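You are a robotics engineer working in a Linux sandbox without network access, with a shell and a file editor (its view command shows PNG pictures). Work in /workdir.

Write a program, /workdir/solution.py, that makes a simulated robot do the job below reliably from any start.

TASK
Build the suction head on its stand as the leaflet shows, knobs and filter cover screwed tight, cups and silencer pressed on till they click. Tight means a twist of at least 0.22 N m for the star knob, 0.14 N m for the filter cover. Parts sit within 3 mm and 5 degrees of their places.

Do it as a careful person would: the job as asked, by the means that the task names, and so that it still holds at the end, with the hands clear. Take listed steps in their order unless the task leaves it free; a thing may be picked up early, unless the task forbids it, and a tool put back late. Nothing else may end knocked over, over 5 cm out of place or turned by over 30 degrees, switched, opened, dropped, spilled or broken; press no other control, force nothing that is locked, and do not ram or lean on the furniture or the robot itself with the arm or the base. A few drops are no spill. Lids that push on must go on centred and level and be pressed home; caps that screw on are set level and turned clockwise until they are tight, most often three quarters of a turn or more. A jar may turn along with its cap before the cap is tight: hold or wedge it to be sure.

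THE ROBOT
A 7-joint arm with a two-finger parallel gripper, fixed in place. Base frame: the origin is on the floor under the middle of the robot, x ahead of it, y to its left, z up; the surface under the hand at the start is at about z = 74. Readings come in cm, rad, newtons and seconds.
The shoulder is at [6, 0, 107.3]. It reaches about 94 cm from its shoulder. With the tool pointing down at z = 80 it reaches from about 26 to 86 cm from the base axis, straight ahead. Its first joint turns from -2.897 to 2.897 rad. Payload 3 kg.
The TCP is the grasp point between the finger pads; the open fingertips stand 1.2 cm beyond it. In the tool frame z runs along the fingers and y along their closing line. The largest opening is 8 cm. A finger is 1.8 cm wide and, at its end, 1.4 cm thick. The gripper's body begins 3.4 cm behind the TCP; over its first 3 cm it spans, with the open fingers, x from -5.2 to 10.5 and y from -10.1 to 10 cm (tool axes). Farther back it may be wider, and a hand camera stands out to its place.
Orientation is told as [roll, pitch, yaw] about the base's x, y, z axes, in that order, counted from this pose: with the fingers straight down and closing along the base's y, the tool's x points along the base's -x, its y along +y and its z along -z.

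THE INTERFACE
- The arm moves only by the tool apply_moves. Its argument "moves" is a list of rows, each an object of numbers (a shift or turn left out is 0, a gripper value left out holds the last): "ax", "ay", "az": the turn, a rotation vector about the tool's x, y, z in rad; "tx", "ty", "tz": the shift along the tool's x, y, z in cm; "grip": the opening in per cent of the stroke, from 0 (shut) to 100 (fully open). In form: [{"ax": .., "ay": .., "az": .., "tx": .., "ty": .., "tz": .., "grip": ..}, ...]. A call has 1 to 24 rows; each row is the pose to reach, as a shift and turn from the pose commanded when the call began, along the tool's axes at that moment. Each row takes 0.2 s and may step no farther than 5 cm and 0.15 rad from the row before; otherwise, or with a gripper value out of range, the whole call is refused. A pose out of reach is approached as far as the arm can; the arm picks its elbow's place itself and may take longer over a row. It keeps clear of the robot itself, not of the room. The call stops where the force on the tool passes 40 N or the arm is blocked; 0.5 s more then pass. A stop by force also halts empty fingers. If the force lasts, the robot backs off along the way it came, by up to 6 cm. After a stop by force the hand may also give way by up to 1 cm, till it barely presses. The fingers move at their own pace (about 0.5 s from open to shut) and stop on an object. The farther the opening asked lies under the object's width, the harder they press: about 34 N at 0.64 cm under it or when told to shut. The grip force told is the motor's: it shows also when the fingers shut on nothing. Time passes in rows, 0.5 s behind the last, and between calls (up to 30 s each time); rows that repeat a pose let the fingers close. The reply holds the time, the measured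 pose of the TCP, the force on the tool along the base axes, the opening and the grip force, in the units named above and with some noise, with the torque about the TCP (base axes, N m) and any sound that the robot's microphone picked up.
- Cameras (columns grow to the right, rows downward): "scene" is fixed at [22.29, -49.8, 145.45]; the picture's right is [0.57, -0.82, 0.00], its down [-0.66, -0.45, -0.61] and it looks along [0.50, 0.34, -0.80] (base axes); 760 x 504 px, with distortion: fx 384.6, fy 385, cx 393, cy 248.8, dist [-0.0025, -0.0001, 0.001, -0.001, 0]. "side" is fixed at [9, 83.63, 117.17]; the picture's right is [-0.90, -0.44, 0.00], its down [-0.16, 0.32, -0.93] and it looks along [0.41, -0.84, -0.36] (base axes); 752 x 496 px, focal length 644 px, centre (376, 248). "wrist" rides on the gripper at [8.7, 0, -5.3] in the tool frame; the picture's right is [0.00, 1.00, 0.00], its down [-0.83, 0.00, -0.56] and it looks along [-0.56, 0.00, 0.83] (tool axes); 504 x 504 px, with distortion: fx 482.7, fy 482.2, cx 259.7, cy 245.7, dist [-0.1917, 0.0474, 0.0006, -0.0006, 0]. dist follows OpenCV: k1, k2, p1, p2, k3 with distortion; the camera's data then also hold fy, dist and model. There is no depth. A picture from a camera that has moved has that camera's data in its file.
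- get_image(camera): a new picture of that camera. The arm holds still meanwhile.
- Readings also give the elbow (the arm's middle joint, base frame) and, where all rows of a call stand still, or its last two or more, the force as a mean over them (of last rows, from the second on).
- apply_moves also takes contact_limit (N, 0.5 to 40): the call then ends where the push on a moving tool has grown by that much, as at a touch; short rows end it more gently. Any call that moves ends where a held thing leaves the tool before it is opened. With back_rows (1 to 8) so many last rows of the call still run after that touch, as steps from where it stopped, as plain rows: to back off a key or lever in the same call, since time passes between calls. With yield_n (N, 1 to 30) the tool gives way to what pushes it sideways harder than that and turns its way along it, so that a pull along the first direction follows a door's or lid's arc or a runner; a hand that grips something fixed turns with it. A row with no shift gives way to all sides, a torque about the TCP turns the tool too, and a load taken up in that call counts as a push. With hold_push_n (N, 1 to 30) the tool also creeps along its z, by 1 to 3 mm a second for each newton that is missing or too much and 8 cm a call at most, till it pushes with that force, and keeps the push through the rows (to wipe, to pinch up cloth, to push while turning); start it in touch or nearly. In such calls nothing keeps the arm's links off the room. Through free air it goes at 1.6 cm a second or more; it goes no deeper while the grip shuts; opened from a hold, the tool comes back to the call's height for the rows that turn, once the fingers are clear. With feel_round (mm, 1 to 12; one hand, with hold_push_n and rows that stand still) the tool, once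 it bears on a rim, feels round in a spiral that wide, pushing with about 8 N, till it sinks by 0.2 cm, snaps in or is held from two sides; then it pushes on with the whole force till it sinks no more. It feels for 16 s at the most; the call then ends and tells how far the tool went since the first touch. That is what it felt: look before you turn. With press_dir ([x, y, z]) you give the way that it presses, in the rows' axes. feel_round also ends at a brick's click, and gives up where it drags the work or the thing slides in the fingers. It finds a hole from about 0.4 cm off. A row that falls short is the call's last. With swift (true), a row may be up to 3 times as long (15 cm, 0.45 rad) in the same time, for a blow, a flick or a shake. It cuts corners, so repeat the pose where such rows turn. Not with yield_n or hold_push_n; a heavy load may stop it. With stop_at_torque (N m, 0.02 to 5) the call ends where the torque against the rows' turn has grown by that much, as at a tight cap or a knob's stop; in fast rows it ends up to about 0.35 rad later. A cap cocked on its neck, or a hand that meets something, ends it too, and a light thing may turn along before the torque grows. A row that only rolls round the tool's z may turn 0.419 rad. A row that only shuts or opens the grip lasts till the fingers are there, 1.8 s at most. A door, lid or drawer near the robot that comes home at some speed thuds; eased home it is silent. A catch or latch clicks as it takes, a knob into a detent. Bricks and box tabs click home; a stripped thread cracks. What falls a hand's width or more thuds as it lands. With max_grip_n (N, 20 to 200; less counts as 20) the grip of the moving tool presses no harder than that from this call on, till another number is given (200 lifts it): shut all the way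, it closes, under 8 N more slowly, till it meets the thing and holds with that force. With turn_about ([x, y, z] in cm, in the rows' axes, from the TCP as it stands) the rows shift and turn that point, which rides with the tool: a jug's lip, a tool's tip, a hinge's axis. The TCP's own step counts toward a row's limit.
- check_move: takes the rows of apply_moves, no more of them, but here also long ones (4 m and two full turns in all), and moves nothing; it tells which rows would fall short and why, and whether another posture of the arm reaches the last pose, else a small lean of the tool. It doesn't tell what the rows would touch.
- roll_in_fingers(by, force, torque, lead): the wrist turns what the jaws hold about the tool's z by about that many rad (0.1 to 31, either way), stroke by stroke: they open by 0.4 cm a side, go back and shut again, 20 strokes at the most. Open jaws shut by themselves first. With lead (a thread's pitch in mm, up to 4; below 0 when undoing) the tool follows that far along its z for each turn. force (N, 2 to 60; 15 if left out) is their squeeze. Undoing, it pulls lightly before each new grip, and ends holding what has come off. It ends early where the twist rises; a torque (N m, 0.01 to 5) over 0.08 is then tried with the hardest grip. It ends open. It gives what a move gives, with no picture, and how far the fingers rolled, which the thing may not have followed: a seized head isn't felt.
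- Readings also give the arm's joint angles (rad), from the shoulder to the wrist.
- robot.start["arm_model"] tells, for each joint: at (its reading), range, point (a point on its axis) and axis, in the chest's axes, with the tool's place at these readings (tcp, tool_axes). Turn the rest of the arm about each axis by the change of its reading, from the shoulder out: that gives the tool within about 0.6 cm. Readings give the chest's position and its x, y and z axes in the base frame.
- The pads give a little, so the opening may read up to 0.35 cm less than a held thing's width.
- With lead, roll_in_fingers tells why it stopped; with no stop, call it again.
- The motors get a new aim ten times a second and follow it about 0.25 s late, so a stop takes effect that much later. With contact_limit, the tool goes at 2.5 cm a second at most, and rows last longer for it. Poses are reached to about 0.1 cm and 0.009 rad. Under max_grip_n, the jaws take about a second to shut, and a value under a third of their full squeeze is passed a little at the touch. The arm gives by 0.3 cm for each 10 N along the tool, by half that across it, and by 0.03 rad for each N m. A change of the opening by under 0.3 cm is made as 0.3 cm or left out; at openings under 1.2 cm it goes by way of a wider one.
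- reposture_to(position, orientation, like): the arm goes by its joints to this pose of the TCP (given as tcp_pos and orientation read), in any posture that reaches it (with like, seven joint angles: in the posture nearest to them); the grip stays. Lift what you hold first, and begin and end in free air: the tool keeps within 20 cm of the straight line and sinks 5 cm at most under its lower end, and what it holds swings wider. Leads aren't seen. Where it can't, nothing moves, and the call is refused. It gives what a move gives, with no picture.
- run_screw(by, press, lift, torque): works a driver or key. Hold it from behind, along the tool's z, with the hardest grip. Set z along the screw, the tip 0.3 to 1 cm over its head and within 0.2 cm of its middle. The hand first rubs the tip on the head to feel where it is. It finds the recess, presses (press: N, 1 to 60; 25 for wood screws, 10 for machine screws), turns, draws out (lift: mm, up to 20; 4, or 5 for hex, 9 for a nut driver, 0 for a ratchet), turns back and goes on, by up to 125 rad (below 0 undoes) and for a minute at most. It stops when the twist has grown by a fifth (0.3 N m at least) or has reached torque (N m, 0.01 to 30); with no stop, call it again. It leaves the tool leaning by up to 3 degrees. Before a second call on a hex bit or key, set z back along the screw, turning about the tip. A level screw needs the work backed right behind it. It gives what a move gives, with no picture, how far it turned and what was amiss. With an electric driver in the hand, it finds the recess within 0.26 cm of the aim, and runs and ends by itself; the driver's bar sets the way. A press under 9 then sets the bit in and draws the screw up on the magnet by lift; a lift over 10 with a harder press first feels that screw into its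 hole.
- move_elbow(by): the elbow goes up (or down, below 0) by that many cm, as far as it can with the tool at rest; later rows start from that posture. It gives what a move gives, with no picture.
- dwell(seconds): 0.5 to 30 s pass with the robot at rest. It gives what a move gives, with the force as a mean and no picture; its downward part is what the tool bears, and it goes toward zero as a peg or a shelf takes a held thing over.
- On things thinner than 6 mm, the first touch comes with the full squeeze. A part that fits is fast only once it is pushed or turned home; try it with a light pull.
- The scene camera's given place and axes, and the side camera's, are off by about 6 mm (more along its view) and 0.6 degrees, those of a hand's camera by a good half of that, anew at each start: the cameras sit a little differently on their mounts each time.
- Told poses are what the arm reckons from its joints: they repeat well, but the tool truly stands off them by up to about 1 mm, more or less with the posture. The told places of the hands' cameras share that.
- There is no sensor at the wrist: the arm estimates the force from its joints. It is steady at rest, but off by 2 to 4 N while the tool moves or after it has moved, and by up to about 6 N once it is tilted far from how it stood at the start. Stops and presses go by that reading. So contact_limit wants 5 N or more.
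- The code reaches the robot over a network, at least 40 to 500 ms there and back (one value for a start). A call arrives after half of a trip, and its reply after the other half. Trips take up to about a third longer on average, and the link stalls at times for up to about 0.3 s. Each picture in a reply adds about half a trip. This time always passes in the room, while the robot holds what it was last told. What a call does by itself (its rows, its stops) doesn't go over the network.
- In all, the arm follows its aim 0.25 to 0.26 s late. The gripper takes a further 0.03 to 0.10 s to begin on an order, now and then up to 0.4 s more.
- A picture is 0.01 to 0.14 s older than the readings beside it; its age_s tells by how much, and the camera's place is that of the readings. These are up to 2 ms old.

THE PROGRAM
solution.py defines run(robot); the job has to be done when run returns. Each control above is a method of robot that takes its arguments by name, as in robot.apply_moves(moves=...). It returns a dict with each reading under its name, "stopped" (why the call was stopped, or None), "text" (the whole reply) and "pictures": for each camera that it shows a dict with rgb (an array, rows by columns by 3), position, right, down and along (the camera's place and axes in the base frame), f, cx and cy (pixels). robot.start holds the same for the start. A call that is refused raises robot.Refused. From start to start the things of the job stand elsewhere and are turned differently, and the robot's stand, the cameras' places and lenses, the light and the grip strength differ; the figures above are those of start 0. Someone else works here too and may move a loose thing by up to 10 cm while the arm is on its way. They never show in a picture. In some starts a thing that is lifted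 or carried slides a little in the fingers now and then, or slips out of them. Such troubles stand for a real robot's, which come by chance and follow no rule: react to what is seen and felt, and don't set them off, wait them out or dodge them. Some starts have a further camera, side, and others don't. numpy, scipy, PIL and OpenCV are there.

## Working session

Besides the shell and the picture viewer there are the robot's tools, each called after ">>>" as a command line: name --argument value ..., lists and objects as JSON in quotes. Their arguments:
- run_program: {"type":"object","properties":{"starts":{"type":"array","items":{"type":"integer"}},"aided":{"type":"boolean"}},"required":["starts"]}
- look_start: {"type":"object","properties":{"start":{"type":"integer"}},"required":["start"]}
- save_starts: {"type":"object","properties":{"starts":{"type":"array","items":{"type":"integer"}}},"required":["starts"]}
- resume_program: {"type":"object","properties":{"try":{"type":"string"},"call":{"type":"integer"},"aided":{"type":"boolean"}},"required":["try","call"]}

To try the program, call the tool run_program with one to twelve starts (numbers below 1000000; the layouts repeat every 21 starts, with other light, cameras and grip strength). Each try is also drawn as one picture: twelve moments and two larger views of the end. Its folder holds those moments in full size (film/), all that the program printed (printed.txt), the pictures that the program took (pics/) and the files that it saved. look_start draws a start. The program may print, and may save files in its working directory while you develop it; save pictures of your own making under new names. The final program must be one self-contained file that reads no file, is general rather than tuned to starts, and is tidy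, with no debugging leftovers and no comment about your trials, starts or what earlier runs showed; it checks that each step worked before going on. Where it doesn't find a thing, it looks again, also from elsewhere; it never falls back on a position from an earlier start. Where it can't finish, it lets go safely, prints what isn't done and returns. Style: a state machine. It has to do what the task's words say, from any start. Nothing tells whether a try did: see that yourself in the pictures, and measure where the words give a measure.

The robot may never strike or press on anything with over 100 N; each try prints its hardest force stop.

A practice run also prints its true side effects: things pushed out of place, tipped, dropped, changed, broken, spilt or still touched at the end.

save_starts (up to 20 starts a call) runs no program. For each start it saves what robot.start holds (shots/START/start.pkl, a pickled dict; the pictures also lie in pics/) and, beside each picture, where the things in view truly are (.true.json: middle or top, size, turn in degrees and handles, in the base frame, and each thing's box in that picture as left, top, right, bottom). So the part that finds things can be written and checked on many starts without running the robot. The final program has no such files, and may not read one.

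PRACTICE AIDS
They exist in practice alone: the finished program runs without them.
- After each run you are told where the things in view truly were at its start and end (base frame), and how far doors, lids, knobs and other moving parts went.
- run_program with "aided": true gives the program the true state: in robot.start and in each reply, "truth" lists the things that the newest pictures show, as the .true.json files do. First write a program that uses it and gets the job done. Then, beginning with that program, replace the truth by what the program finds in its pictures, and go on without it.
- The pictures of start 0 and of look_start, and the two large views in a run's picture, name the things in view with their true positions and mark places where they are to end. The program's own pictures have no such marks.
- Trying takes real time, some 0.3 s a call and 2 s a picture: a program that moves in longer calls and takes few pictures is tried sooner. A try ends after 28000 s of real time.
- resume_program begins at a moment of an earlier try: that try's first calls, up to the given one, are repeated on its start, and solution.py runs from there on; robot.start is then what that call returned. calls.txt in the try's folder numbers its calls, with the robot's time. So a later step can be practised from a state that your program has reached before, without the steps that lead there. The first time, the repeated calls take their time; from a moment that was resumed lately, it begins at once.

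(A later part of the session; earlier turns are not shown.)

>>> run_program --starts '[111,112,113,114,115,116,117,118,119]'

```text
start 111: the program ran to its end; ended at 2111 s after 1073 calls; force stops 0; side effects: none; picture: runs/032_start111/film.png
truly, at the start (base frame, cm): cross arm middle [49.4, 25.3, 77.1], turned -159.0 degrees; plunger spring middle [24.2, 44.6, 75.3], turned -173.0 degrees; brass collar middle [43.4, 76.5, 74.5], turned -147.0 degrees; plunger spring middle [61.4, 52.6, 75.3], turned -96.0 degrees; brass collar middle [30.2, 42.6, 74.5], turned 100.0 degrees; cross arm middle [72.4, 31.9, 77.1], turned -46.0 degrees; plunger spring middle [40.9, 71.3, 75.3], turned -141.0 degrees; brass collar middle [53.3, 61.1, 74.5], turned 125.0 degrees; plunger spring middle [17.1, 49.8, 75.3], turned -30.0 degrees; brass collar middle [28.1, 57.0, 75.5], turned 122.0 degrees; filter element middle [63.1, 36.2, 75.5], turned 157.0 degrees; vacuum ejector middle [55.5, 13.2, 76.1], turned 45.0 degrees; star knob middle [55.8, 47.8, 75.2], turned -130.0 degrees; bellows cup middle [24.4, 62.0, 76.3], turned 55.0 degrees; bellows cup middle [37.2, 34.9, 75.3], turned 119.0 degrees; star knob middle [58.6, 7.9, 75.2], turned -95.0 degrees
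truly, at the end (base frame, cm): cross arm middle [56.3, 37.2, 84.1], turned -45.0 degrees; plunger spring middle [60.9, 41.7, 83.9], turned -179.0 degrees; brass collar middle [47.4, 55.1, 85.7], turned -7.0 degrees; plunger spring middle [51.6, 32.6, 83.9], turned -112.0 degrees; brass collar middle [51.7, 32.6, 85.7], turned 68.0 degrees; cross arm middle [42.8, 50.5, 84.1], turned -45.0 degrees; plunger spring middle [38.2, 45.9, 83.9], turned -144.0 degrees; brass collar middle [60.9, 41.8, 85.7], turned 49.0 degrees; plunger spring middle [47.4, 55.1, 83.9], turned 106.0 degrees; brass collar middle [38.1, 45.9, 85.7], turned -171.0 degrees; filter element middle [47.7, 45.6, 83.3], turned -112.0 degrees; vacuum ejector middle [52.0, 41.4, 83.1], turned 110.0 degrees; star knob middle [56.2, 37.1, 83.4], turned 155.0 degrees; bellows cup middle [60.9, 41.8, 87.6], turned -36.0 degrees; bellows cup middle [51.6, 32.6, 87.6], turned 105.0 degrees; star knob middle [42.8, 50.6, 83.4], turned -87.0 degrees
Setback in grasp: the cross arm has slipped out
Setback in grasp: the fingers did not get the spring right
Setback in grasp: the spring has slipped out
Setback in carry: the spring has slipped out
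Setback in grasp: the collar has slipped out
The suction head is built.

start 112: the program ran to its end; ended at 1670 s after 872 calls; force stops 0; side effects: none; picture: runs/032_start112/film.png
truly, at the start (base frame, cm): cross arm middle [41.7, 13.9, 77.1], turned 0.0 degrees; plunger spring middle [37.5, 10.1, 75.3], turned -62.0 degrees; brass collar middle [50.7, 22.2, 74.5], turned -80.0 degrees; plunger spring middle [59.6, 22.0, 75.3], turned 106.0 degrees; brass collar middle [70.1, 26.9, 74.5], turned 142.0 degrees; cross arm middle [49.5, -3.8, 77.1], turned 34.0 degrees; plunger spring middle [66.5, 7.2, 75.3], turned 87.0 degrees; brass collar middle [80.0, 42.2, 74.5], turned 114.0 degrees; plunger spring middle [80.0, 34.1, 75.3], turned -9.0 degrees; brass collar middle [65.7, 14.7, 74.5], turned 87.0 degrees; filter element middle [60.6, -15.3, 75.5], turned -73.0 degrees; vacuum ejector middle [63.0, -7.1, 76.1], turned -54.0 degrees; star knob middle [71.9, 0.5, 75.2], turned -52.0 degrees; bellows cup middle [57.3, 58.2, 75.3], turned 111.0 degrees; bellows cup middle [48.9, 40.7, 76.3], turned -23.0 degrees; star knob middle [76.5, -26.7, 75.2], turned 67.0 degrees
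truly, at the end (base frame, cm): cross arm middle [55.9, 20.6, 84.1], turned -90.0 degrees; plunger spring middle [62.5, 1.6, 83.9], turned -75.0 degrees; brass collar middle [62.5, 1.6, 85.7], turned -130.0 degrees; plunger spring middle [49.4, 20.5, 83.9], turned -176.0 degrees; brass collar middle [49.5, 20.6, 85.7], turned 157.0 degrees; cross arm middle [56.0, 1.5, 84.1], turned 90.0 degrees; plunger spring middle [49.5, 1.5, 83.9], turned 73.0 degrees; brass collar middle [62.4, 20.6, 85.7], turned -78.0 degrees; plunger spring middle [62.5, 20.6, 83.9], turned 22.0 degrees; brass collar middle [49.5, 1.5, 85.7], turned -64.0 degrees; filter element middle [56.0, 13.5, 83.3], turned 17.0 degrees; vacuum ejector middle [56.0, 7.5, 83.1], turned -38.0 degrees; star knob middle [56.0, 1.5, 83.4], turned -85.0 degrees; bellows cup middle [62.4, 20.6, 87.6], turned 81.0 degrees; bellows cup middle [62.5, 1.5, 87.6], turned -23.0 degrees; star knob middle [56.0, 20.5, 83.4], turned 53.0 degrees
Setback in carry: the silencer has slipped out
The suction head is built.

start 113: the program ran to its end; ended at 1956 s after 925 calls; force stops 0; side effects: none; picture: runs/032_start113/film.png
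truly, at the start (base frame, cm): cross arm middle [60.2, 34.1, 77.1], turned -72.0 degrees; plunger spring middle [57.2, 56.3, 75.3], turned -146.0 degrees; brass collar middle [14.8, 51.6, 74.5], turned 80.0 degrees; plunger spring middle [45.4, 57.2, 75.3], turned 126.0 degrees; brass collar middle [23.6, 48.7, 75.1], turned -98.0 degrees; cross arm middle [37.0, 31.1, 77.1], turned 56.0 degrees; plunger spring middle [36.6, 82.9, 75.3], turned -78.0 degrees; brass collar middle [24.0, 41.7, 74.5], turned -49.0 degrees; plunger spring middle [45.4, 34.9, 75.3], turned -60.0 degrees; brass collar middle [28.0, 56.6, 75.5], turned 127.0 degrees; filter element middle [46.3, 23.1, 75.5], turned 81.0 degrees; vacuum ejector middle [50.4, 26.3, 76.1], turned -132.0 degrees; star knob middle [79.4, 30.8, 75.2], turned 127.0 degrees; bellows cup middle [13.4, 75.1, 75.3], turned -176.0 degrees; bellows cup middle [35.7, 48.9, 75.3], turned 67.0 degrees; star knob middle [59.5, 18.7, 75.2], turned 17.0 degrees
truly, at the end (base frame, cm): cross arm middle [56.2, 37.1, 84.1], turned -45.0 degrees; plunger spring middle [38.3, 46.0, 83.9], turned 92.0 degrees; brass collar middle [47.4, 55.1, 85.7], turned 50.0 degrees; plunger spring middle [60.8, 41.7, 83.9], turned 62.0 degrees; brass collar middle [60.8, 41.7, 85.7], turned -117.0 degrees; cross arm middle [42.8, 50.6, 84.1], turned 135.0 degrees; plunger spring middle [47.4, 55.2, 83.9], turned 37.0 degrees; brass collar middle [51.6, 32.5, 85.7], turned -83.0 degrees; plunger spring middle [51.6, 32.5, 83.9], turned -46.0 degrees; brass collar middle [38.2, 46.0, 85.7], turned 164.0 degrees; filter element middle [47.7, 45.6, 83.3], turned 142.0 degrees; vacuum ejector middle [52.0, 41.4, 83.1], turned -117.0 degrees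; star knob middle [42.8, 50.6, 83.4], turned 114.0 degrees; bellows cup middle [38.2, 46.0, 87.6], turned 154.0 degrees; bellows cup middle [51.6, 32.5, 87.6], turned 55.0 degrees; star knob middle [56.2, 37.1, 83.4], turned 9.0 degrees
Setback in park: the silencer has slipped out
Setback in align: the cross arm does not go on as it is held
The suction head is built.

start 114: the program ran to its end; ended at 2112 s after 1058 calls; force stops 0; side effects: none; picture: runs/032_start114/film.png
truly, at the start (base frame, cm): cross arm middle [48.0, 62.6, 77.1], turned -178.0 degrees; plunger spring middle [-10.8, 60.7, 75.3], turned 171.0 degrees; brass collar middle [-6.4, 34.5, 74.5], turned -177.0 degrees; plunger spring middle [14.3, 43.6, 76.3], turned 91.0 degrees; brass collar middle [19.1, 46.2, 74.5], turned 61.0 degrees; cross arm middle [50.6, 38.9, 77.1], turned 13.0 degrees; plunger spring middle [42.7, 43.4, 75.3], turned 76.0 degrees; brass collar middle [18.6, 67.8, 74.5], turned -109.0 degrees; plunger spring middle [36.5, 38.7, 75.3], turned 130.0 degrees; brass collar middle [2.1, 68.7, 74.5], turned 23.0 degrees; filter element middle [62.1, 65.4, 75.5], turned -158.0 degrees; vacuum ejector middle [71.4, 42.6, 77.1], turned -1.0 degrees; star knob middle [37.5, 64.5, 75.2], turned 18.0 degrees; bellows cup middle [13.6, 31.2, 75.3], turned -86.0 degrees; bellows cup middle [3.8, 32.0, 75.3], turned 43.0 degrees; star knob middle [82.3, 44.1, 75.2], turned 78.0 degrees
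truly, at the end (base frame, cm): cross arm middle [43.5, 51.0, 84.1], turned 179.0 degrees; plunger spring middle [24.6, 57.4, 83.9], turned 140.0 degrees; brass collar middle [24.5, 44.5, 85.7], turned 130.0 degrees; plunger spring middle [24.5, 44.5, 83.9], turned 150.0 degrees; brass collar middle [24.6, 57.5, 85.7], turned -42.0 degrees; cross arm middle [24.5, 50.9, 84.1], turned 179.0 degrees; plunger spring middle [43.6, 57.4, 83.9], turned 17.0 degrees; brass collar middle [43.5, 44.5, 85.7], turned -162.0 degrees; plunger spring middle [43.4, 44.4, 83.9], turned 135.0 degrees; brass collar middle [43.6, 57.5, 85.7], turned -12.0 degrees; filter element middle [31.5, 51.0, 83.3], turned -175.0 degrees; vacuum ejector middle [37.5, 51.0, 83.1], turned 30.0 degrees; star knob middle [43.5, 51.0, 83.4], turned -97.0 degrees; bellows cup middle [43.6, 57.5, 87.6], turned -117.0 degrees; bellows cup middle [24.4, 44.4, 87.6], turned 12.0 degrees; star knob middle [24.5, 51.0, 83.4], turned -133.0 degrees
Setback in grasp: the cross arm has slipped out
Setback in grasp: the fingers did not get the star knob right
Setback in park: the star knob has slipped out
Setback in park: the star knob did not stay as it was set down
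Setback in approach: the star knob is not where it was
The suction head is built.

start 115: the program ran to its end; ended at 1601 s after 898 calls; force stops 1, the hardest at 40 N; side effects: none; picture: runs/032_start115/film.png
truly, at the start (base frame, cm): cross arm middle [51.2, -6.3, 77.1], turned -37.0 degrees; plunger spring middle [47.2, 23.9, 75.3], turned -67.0 degrees; brass collar middle [48.2, 48.3, 74.5], turned 102.0 degrees; plunger spring middle [81.0, 12.8, 75.3], turned -14.0 degrees; brass collar middle [76.0, 53.1, 74.5], turned 165.0 degrees; cross arm middle [71.9, -17.2, 77.1], turned -98.0 degrees; plunger spring middle [65.0, 46.9, 74.7], turned 0.0 degrees; brass collar middle [58.2, 19.6, 74.5], turned 7.0 degrees; plunger spring middle [81.4, 26.5, 75.3], turned -95.0 degrees; brass collar middle [74.1, 26.9, 75.5], turned 75.0 degrees; filter element middle [57.2, 8.9, 75.5], turned 36.0 degrees; vacuum ejector middle [86.4, -15.6, 76.1], turned -137.0 degrees; star knob middle [76.9, -6.9, 75.2], turned -42.0 degrees; bellows cup middle [48.1, 37.9, 75.3], turned -63.0 degrees; bellows cup middle [75.9, 33.1, 76.3], turned -139.0 degrees; star knob middle [77.4, -26.8, 75.2], turned 22.0 degrees
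truly, at the end (base frame, cm): cross arm middle [66.0, -3.5, 84.1], turned -90.0 degrees; plunger spring middle [72.6, -3.4, 83.9], turned -99.0 degrees; brass collar middle [59.4, 15.5, 85.7], turned 80.0 degrees; plunger spring middle [59.5, -3.5, 83.9], turned -42.0 degrees; brass collar middle [72.4, 15.4, 85.7], turned -7.0 degrees; cross arm middle [65.9, 15.5, 84.1], turned -90.0 degrees; plunger spring middle [72.5, 15.5, 83.9], turned -39.0 degrees; brass collar middle [59.5, -3.5, 85.7], turned 29.0 degrees; plunger spring middle [59.5, 15.5, 83.9], turned -95.0 degrees; brass collar middle [72.6, -3.5, 85.7], turned 135.0 degrees; filter element middle [66.0, 8.5, 83.3], turned 27.0 degrees; vacuum ejector middle [66.0, 2.5, 83.1], turned -137.0 degrees; star knob middle [66.0, -3.5, 83.4], turned -131.0 degrees; bellows cup middle [72.4, 15.5, 87.6], turned -64.0 degrees; bellows cup middle [59.4, 15.6, 87.6], turned 131.0 degrees; star knob middle [66.0, 15.5, 83.4], turned 8.0 degrees
The suction head is built.

start 116: the program ran to its end; ended at 1909 s after 938 calls; force stops 0; side effects: none; picture: runs/032_start116/film.png
truly, at the start (base frame, cm): cross arm middle [84.4, 13.1, 77.1], turned -140.0 degrees; plunger spring middle [34.3, 30.9, 75.3], turned -49.0 degrees; brass collar middle [44.0, 29.2, 74.5], turned 150.0 degrees; plunger spring middle [38.6, 50.0, 76.3], turned -119.0 degrees; brass collar middle [18.8, 46.5, 75.5], turned 52.0 degrees; cross arm middle [68.2, 5.4, 77.1], turned -39.0 degrees; plunger spring middle [35.0, 25.1, 75.3], turned -177.0 degrees; brass collar middle [64.1, 30.2, 74.5], turned 169.0 degrees; plunger spring middle [59.9, 26.4, 76.3], turned 146.0 degrees; brass collar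 middle [60.3, 34.5, 74.5], turned 70.0 degrees; filter element middle [88.2, -5.1, 75.5], turned -10.0 degrees; vacuum ejector middle [50.4, 12.8, 76.1], turned -96.0 degrees; star knob middle [78.0, -17.1, 75.2], turned 107.0 degrees; bellows cup middle [32.3, 62.4, 76.3], turned 138.0 degrees; bellows cup middle [26.6, 44.9, 76.3], turned 9.0 degrees; star knob middle [74.0, 21.9, 75.2], turned -122.0 degrees
truly, at the end (base frame, cm): cross arm middle [46.3, 32.9, 84.1], turned 135.0 degrees; plunger spring middle [41.7, 28.3, 83.9], turned -34.0 degrees; brass collar middle [64.3, 24.1, 85.7], turned 105.0 degrees; plunger spring middle [50.9, 37.5, 83.9], turned -171.0 degrees; brass collar middle [41.7, 28.2, 85.7], turned 19.0 degrees; cross arm middle [59.7, 19.4, 84.1], turned -44.0 degrees; plunger spring middle [64.2, 24.1, 83.9], turned -135.0 degrees; brass collar middle [55.2, 14.7, 85.7], turned -45.0 degrees; plunger spring middle [55.2, 14.8, 83.9], turned 136.0 degrees; brass collar middle [50.8, 37.5, 85.7], turned -33.0 degrees; filter element middle [51.2, 27.9, 83.3], turned 19.0 degrees; vacuum ejector middle [55.5, 23.7, 83.1], turned -96.0 degrees; star knob middle [46.3, 32.9, 83.4], turned 110.0 degrees; bellows cup middle [64.3, 24.1, 87.6], turned 95.0 degrees; bellows cup middle [55.2, 14.8, 87.6], turned -20.0 degrees; star knob middle [59.8, 19.4, 83.4], turned -97.0 degrees
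The suction head is built.

start 117: the program ran to its end; ended at 1942 s after 935 calls; force stops 0; side effects: none; picture: runs/032_start117/film.png
truly, at the start (base frame, cm): cross arm middle [41.6, 23.2, 77.1], turned -3.0 degrees; plunger spring middle [47.1, 22.0, 75.3], turned -39.0 degrees; brass collar middle [71.1, 32.6, 74.5], turned 20.0 degrees; plunger spring middle [53.0, 18.1, 75.3], turned -82.0 degrees; brass collar middle [47.4, 52.1, 75.5], turned -169.0 degrees; cross arm middle [47.8, 6.6, 77.1], turned -47.0 degrees; plunger spring middle [64.9, 26.3, 75.3], turned -136.0 degrees; brass collar middle [41.1, 51.3, 74.5], turned -170.0 degrees; plunger spring middle [47.9, 28.8, 75.3], turned -174.0 degrees; brass collar middle [51.9, 34.4, 74.5], turned 106.0 degrees; filter element middle [59.1, -31.1, 75.5], turned 174.0 degrees; vacuum ejector middle [46.2, -3.7, 76.1], turned -9.0 degrees; star knob middle [78.8, -27.4, 75.2], turned 17.0 degrees; bellows cup middle [76.6, 33.4, 75.3], turned 13.0 degrees; bellows cup middle [56.4, 58.0, 76.3], turned -47.0 degrees; star knob middle [74.2, -17.4, 75.2], turned -90.0 degrees
truly, at the end (base frame, cm): cross arm middle [61.0, 25.5, 84.1], turned -90.0 degrees; plunger spring middle [67.5, 6.4, 83.9], turned -23.0 degrees; brass collar middle [54.5, 6.6, 85.7], turned 19.0 degrees; plunger spring middle [54.4, 25.4, 83.9], turned -56.0 degrees; brass collar middle [67.4, 25.5, 85.7], turned 146.0 degrees; cross arm middle [61.0, 6.5, 84.1], turned -91.0 degrees; plunger spring middle [67.4, 25.5, 83.9], turned 87.0 degrees; brass collar middle [54.5, 25.5, 85.7], turned 160.0 degrees; plunger spring middle [54.5, 6.6, 83.9], turned -174.0 degrees; brass collar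 middle [67.5, 6.4, 85.7], turned 150.0 degrees; filter element middle [61.0, 18.6, 83.3], turned -111.0 degrees; vacuum ejector middle [61.0, 12.5, 83.1], turned 22.0 degrees; star knob middle [61.0, 25.5, 83.4], turned -31.0 degrees; bellows cup middle [54.5, 6.6, 87.6], turned 26.0 degrees; bellows cup middle [67.5, 25.5, 87.6], turned -95.0 degrees; star knob middle [61.0, 6.5, 83.4], turned -80.0 degrees
Setback in grasp: the cross arm has slipped out
Setback in carry: the star knob has slipped out
Setback in carry: the spring has slipped out
The suction head is built.

start 118: the program ran to its end; ended at 1700 s after 815 calls; force stops 0; side effects: none; picture: runs/032_start118/film.png
truly, at the start (base frame, cm): cross arm middle [59.2, -40.1, 77.1], turned -131.0 degrees; plunger spring middle [36.4, 22.2, 75.3], turned -51.0 degrees; brass collar middle [26.8, 20.5, 74.5], turned 159.0 degrees; plunger spring middle [26.8, 38.0, 75.3], turned 121.0 degrees; brass collar middle [60.3, 26.2, 74.5], turned 149.0 degrees; cross arm middle [43.3, -4.4, 77.1], turned -111.0 degrees; plunger spring middle [50.1, 23.4, 75.3], turned -99.0 degrees; brass collar middle [34.4, 32.3, 75.5], turned 46.0 degrees; plunger spring middle [64.7, 49.3, 75.3], turned -51.0 degrees; brass collar middle [58.7, 6.2, 74.5], turned 65.0 degrees; filter element middle [47.3, -12.7, 75.5], turned -38.0 degrees; vacuum ejector middle [38.1, -31.2, 77.1], turned 102.0 degrees; star knob middle [28.3, -34.7, 75.2], turned 70.0 degrees; bellows cup middle [44.1, 57.8, 75.3], turned 38.0 degrees; bellows cup middle [32.3, 7.9, 75.3], turned 157.0 degrees; star knob middle [53.7, -15.9, 75.2], turned -104.0 degrees
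truly, at the end (base frame, cm): cross arm middle [46.1, 20.5, 84.1], turned -90.0 degrees; plunger spring middle [52.6, 20.5, 83.9], turned -51.0 degrees; brass collar middle [39.6, 20.5, 85.7], turned 152.0 degrees; plunger spring middle [52.6, 1.5, 83.9], turned 77.0 degrees; brass collar middle [52.6, 1.5, 85.7], turned 158.0 degrees; cross arm middle [46.1, 1.5, 84.1], turned -90.0 degrees; plunger spring middle [39.6, 1.5, 83.9], turned 112.0 degrees; brass collar middle [52.6, 20.5, 85.7], turned -3.0 degrees; plunger spring middle [39.5, 20.5, 83.9], turned -50.0 degrees; brass collar middle [39.6, 1.5, 85.7], turned 79.0 degrees; filter element middle [46.0, 13.5, 83.3], turned -131.0 degrees; vacuum ejector middle [46.0, 7.5, 83.1], turned 162.0 degrees; star knob middle [46.0, 20.5, 83.4], turned 127.0 degrees; bellows cup middle [52.6, 20.5, 87.6], turned 8.0 degrees; bellows cup middle [39.6, 20.5, 87.6], turned -172.0 degrees; star knob middle [46.0, 1.5, 83.4], turned -144.0 degrees
The suction head is built.

start 119: the program ran to its end; ended at 1644 s after 899 calls; force stops 0; side effects: none; picture: runs/032_start119/film.png
truly, at the start (base frame, cm): cross arm middle [57.4, 13.4, 77.1], turned -169.0 degrees; plunger spring middle [29.5, 43.7, 74.7], turned -91.0 degrees; brass collar middle [46.0, 61.1, 75.1], turned 87.0 degrees; plunger spring middle [28.3, 17.4, 75.3], turned 112.0 degrees; brass collar middle [45.6, 36.7, 74.5], turned 172.0 degrees; cross arm middle [44.3, 1.5, 77.1], turned 158.0 degrees; plunger spring middle [61.9, 53.0, 75.3], turned 175.0 degrees; brass collar middle [60.2, 28.9, 74.5], turned 125.0 degrees; plunger spring middle [40.6, 70.2, 75.3], turned 124.0 degrees; brass collar middle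 [35.8, 61.1, 75.1], turned -55.0 degrees; filter element middle [31.2, 9.8, 75.5], turned -102.0 degrees; vacuum ejector middle [36.7, 18.2, 75.1], turned -92.0 degrees; star knob middle [68.3, -6.3, 75.2], turned 140.0 degrees; bellows cup middle [29.0, 65.2, 75.3], turned 83.0 degrees; bellows cup middle [28.6, 48.7, 75.3], turned 173.0 degrees; star knob middle [57.9, -7.8, 75.2], turned 169.0 degrees
truly, at the end (base frame, cm): cross arm middle [45.9, 11.5, 84.1], turned -90.0 degrees; plunger spring middle [52.5, 30.5, 83.9], turned -158.0 degrees; brass collar middle [39.6, 30.6, 85.7], turned 142.0 degrees; plunger spring middle [39.4, 11.5, 83.9], turned 112.0 degrees; brass collar middle [52.4, 11.5, 85.7], turned 111.0 degrees; cross arm middle [46.0, 30.5, 84.1], turned -90.0 degrees; plunger spring middle [52.5, 11.5, 83.9], turned -170.0 degrees; brass collar middle [39.5, 11.6, 85.7], turned 111.0 degrees; plunger spring middle [39.6, 30.5, 83.9], turned 103.0 degrees; brass collar middle [52.5, 30.6, 85.7], turned -51.0 degrees; filter element middle [46.0, 23.5, 83.3], turned -102.0 degrees; vacuum ejector middle [46.0, 17.5, 83.1], turned -42.0 degrees; star knob middle [46.0, 11.5, 83.4], turned -170.0 degrees; bellows cup middle [39.5, 30.5, 87.6], turned 52.0 degrees; bellows cup middle [52.4, 11.5, 87.6], turned 174.0 degrees; star knob middle [46.0, 30.5, 83.4], turned 171.0 degrees
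The suction head is built.
```

```bash
cd /workdir; ls; ls runs | tail -20; wc -l src/*.py; cat tmp/R.sh; cat tmp/L.sh
```

```text
build.py
data
dev
pics
runs
shots
solution.py
src
start0
tmp
028_start105
029_start105
030_start105
031_start102
031_start103
031_start104
031_start106
031_start107
031_start108
031_start109
031_start110
032_start111
032_start112
032_start113
032_start114
032_start115
032_start116
032_start117
032_start118
032_start119
   295 src/a_base.py
    63 src/b_kin.py
   223 src/c_models.py
   254 src/d_vision.py
   428 src/d_vision2.py
    97 src/e_arm.py
   520 src/f_plan.py
   521 src/g_job.py
  2401 total
#!/bin/bash
for d in /workdir/runs/$1_*; do echo "== $(basename $d) $(tail -1 $d/log.txt | sed 's/  */ /g') feel $(grep -c 'feel_round' $d/log.txt) $(grep CHOOSE $d/log.txt | tail -1 | sed 's/.*cpu/cpu/')"; grep -E '!!!' $d/log.txt | sed 's/  */ /g' | cut -c1-150; done
#!/bin/bash
# L.sh run from to : compact log
awk -v a=$2 -v b=$3 '$1>=a && $1<=b' /workdir/runs/$1/log.txt | sed 's/      \. apply//; s/hold_push_n/hp/; s/stop_at_torque/st/; s/contact_limit/cl/; s/the force on the tool changed by as much as was asked/TOUCH/; s/the torque grew by the amount asked/TORQUE/' | { if [ -z "$4" ]; then sed 's/ q \[[^]]*\]//'; else cat; fi; } | sed 's/  */ /g' | cut -d' ' -f1,2,4- | cut -c1-220
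```

```bash
cd /workdir; for s in 111 113 114 115; do echo == $s; cat runs/032_start$s/printed.txt | tail -40; done
```

```text
== 111
Setback in grasp: the cross arm has slipped out
Setback in grasp: the fingers did not get the spring right
Setback in grasp: the spring has slipped out
Setback in carry: the spring has slipped out
Setback in grasp: the collar has slipped out
The suction head is built.
== 113
Setback in park: the silencer has slipped out
Setback in align: the cross arm does not go on as it is held
The suction head is built.
== 114
Setback in grasp: the cross arm has slipped out
Setback in grasp: the fingers did not get the star knob right
Setback in park: the star knob has slipped out
Setback in park: the star knob did not stay as it was set down
Setback in approach: the star knob is not where it was
The suction head is built.
== 115
The suction head is built.
```

```bash
cd /workdir; bash tmp/R.sh 032; cat tmp/z6.py; python3 tmp/z6.py 2>&1 | tail -60
```

```text
== 032_start111 1073 2110.3 END 20 setbacks 5 turned [np.float64(19.2), np.float64(38.7), np.float64(38.6)] feel 4 cpu 161 mem 307
 286 616.4 !!! grasp Setback('the cross arm has slipped out') 
 576 1214.4 !!! grasp Setback('the fingers did not get the spring right') 
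 677 1401.8 !!! grasp Setback('the spring has slipped out') 
 734 1497.3 !!! carry Setback('the spring has slipped out') 
 865 1730.3 !!! grasp Setback('the collar has slipped out') 
== 032_start112  872 1669.4 END 20 setbacks 1 turned [np.float64(19.1), np.float64(38.7), np.float64(38.6)] feel 7 cpu 122 mem 303
 276 562.9 !!! carry Setback('the silencer has slipped out') 
== 032_start113  925 1955.9 END 20 setbacks 2 turned [np.float64(19.1), np.float64(38.7), np.float64(38.7)] feel 9 cpu 174 mem 316
 216 474.5 !!! park Setback('the silencer has slipped out') 
 343 734.0 !!! align Setback('the cross arm does not go on as it is held') 
== 032_start114 1058 2111.8 END 20 setbacks 5 turned [np.float64(19.3), np.float64(38.8), np.float64(38.6)] feel 5 cpu 259 mem 316
 283 587.9 !!! grasp Setback('the cross arm has slipped out') 
 369 763.1 !!! grasp Setback('the fingers did not get the star knob right') 
 515 1054.5 !!! park Setback('the star knob has slipped out') 
 586 1188.0 !!! park Setback('the star knob did not stay as it was set down') 
 644 1316.5 !!! approach Setback('the star knob is not where it was') 
== 032_start115  898 1600.4 END 20 setbacks 0 turned [np.float64(19.3), np.float64(39.1), np.float64(38.8)] feel 6 cpu 93 mem 292
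== 032_start116  938 1908.2 END 20 setbacks 0 turned [np.float64(19.2), np.float64(38.7), np.float64(39.0)] feel 7 cpu 152 mem 320
== 032_start117  935 1941.0 END 20 setbacks 3 turned [np.float64(19.1), np.float64(38.6), np.float64(38.7)] feel 4 cpu 139 mem 299
 261 578.4 !!! grasp Setback('the cross arm has slipped out') 
 451 964.1 !!! carry Setback('the star knob has slipped out') 
 651 1393.3 !!! carry Setback('the spring has slipped out') 
== 032_start118  815 1699.1 END 20 setbacks 0 turned [np.float64(19.3), np.float64(38.7), np.float64(39.0)] feel 7 cpu 109 mem 300
== 032_start119  899 1643.7 END 20 setbacks 0 turned [np.float64(19.3), np.float64(39.0), np.float64(39.2)] feel 4 cpu 95 mem 329
import glob,re,numpy as np,collections
rows=[]; other=collections.defaultdict(list)
for f in sorted(glob.glob('/workdir/runs/0[23]*/log.txt')):
    cur=None
    for l in open(f):
        if ' CARRY' in l: cur=dict(n=0,foot=None,run=f.split('/')[-2],call=l.split()[0],kind=None,feel=0)
        if cur is None: continue
        m=re.search(r'in_hand [\d.]+ (.*) foot \[(.*?)\]',l)
        if m and cur['foot'] is None: cur['kind']=m[1]; cur['foot']=np.array(m[2].split(),float)
        if ' INSERT' in l: cur['n']+=1
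        if 'feel_round' in l: cur['feel']+=1
        if ' RELEASE' in l or '!!!' in l:
            cur['ok']='RELEASE' in l
            if cur['kind']=='cross arm': rows.append(cur)
            elif cur['kind']: other[cur['kind']].append((cur['n'],cur['feel'],cur['ok']))
            cur=None
rows.sort(key=lambda r:abs(np.arctan2(r['foot'][1],r['foot'][0])))
print(' '.join('%.2f:%d%s'%(np.arctan2(r['foot'][1],r['foot'][0]),r['n'],'' if r['ok'] else 'X') for r in rows))
for k,v in other.items(): print(k,len(v),collections.Counter(v).most_common())
0.00:1 0.00:1 -0.00:1 0.01:1 0.01:1 0.02:1 -0.02:1 0.03:1 0.03:1 -0.04:1 -0.04:1 0.04:1 -0.04:1 0.04:1 -0.05:1 -0.05:1 0.05:1 -0.06:1 0.06:1 -0.06:1 0.07:1 -0.07:1 -0.07:1 -0.07:1 0.07:1 -0.07:1 -0.08:1 0.08:1 -0.09:1 -0.09:1 -0.09:1 0.10:1 0.11:1 0.11:1 -0.12:1 -0.12:1 -0.13:1 -0.13:1 -0.13:1 -0.14:1 -0.14:1 -0.14:1 -0.14:1 0.15:1 -0.15:1 0.15:1 -0.15:1 0.16:1 0.17:1 -0.17:1 -0.17:1 -0.18:1 -0.19:1 -0.20:1 0.20:1 -0.21:1 0.22:1 0.22:1 -0.29:1 0.33:1 -0.37:1 0.43:1 0.44:1 0.44:1 0.46:2 0.49:1 0.53:1 0.56:1 0.56:1 0.59:1 -0.60:1 0.62:1 -0.63:1 -0.71:1 -0.91:1 -0.95:1 -1.05:8X -1.06:1 -1.12:0X
ejector 45 [((1, 0, True), 44), ((1, 1, True), 1)]
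filter element 42 [((1, 0, True), 38), ((1, 1, True), 4)]
filter cover 42 [((1, 0, True), 41), ((1, 1, True), 1)]
silencer 39 [((1, 0, True), 36), ((1, 1, True), 3)]
star knob 76 [((1, 0, True), 74), ((2, 1, True), 1), ((1, 1, True), 1)]
spring 152 [((1, 0, True), 78), ((1, 1, True), 70), ((2, 2, True), 3), ((2, 1, True), 1)]
collar 151 [((1, 0, True), 121), ((1, 1, True), 30)]
cup 144 [((1, 1, True), 106), ((1, 0, True), 37), ((2, 2, True), 1)]
```

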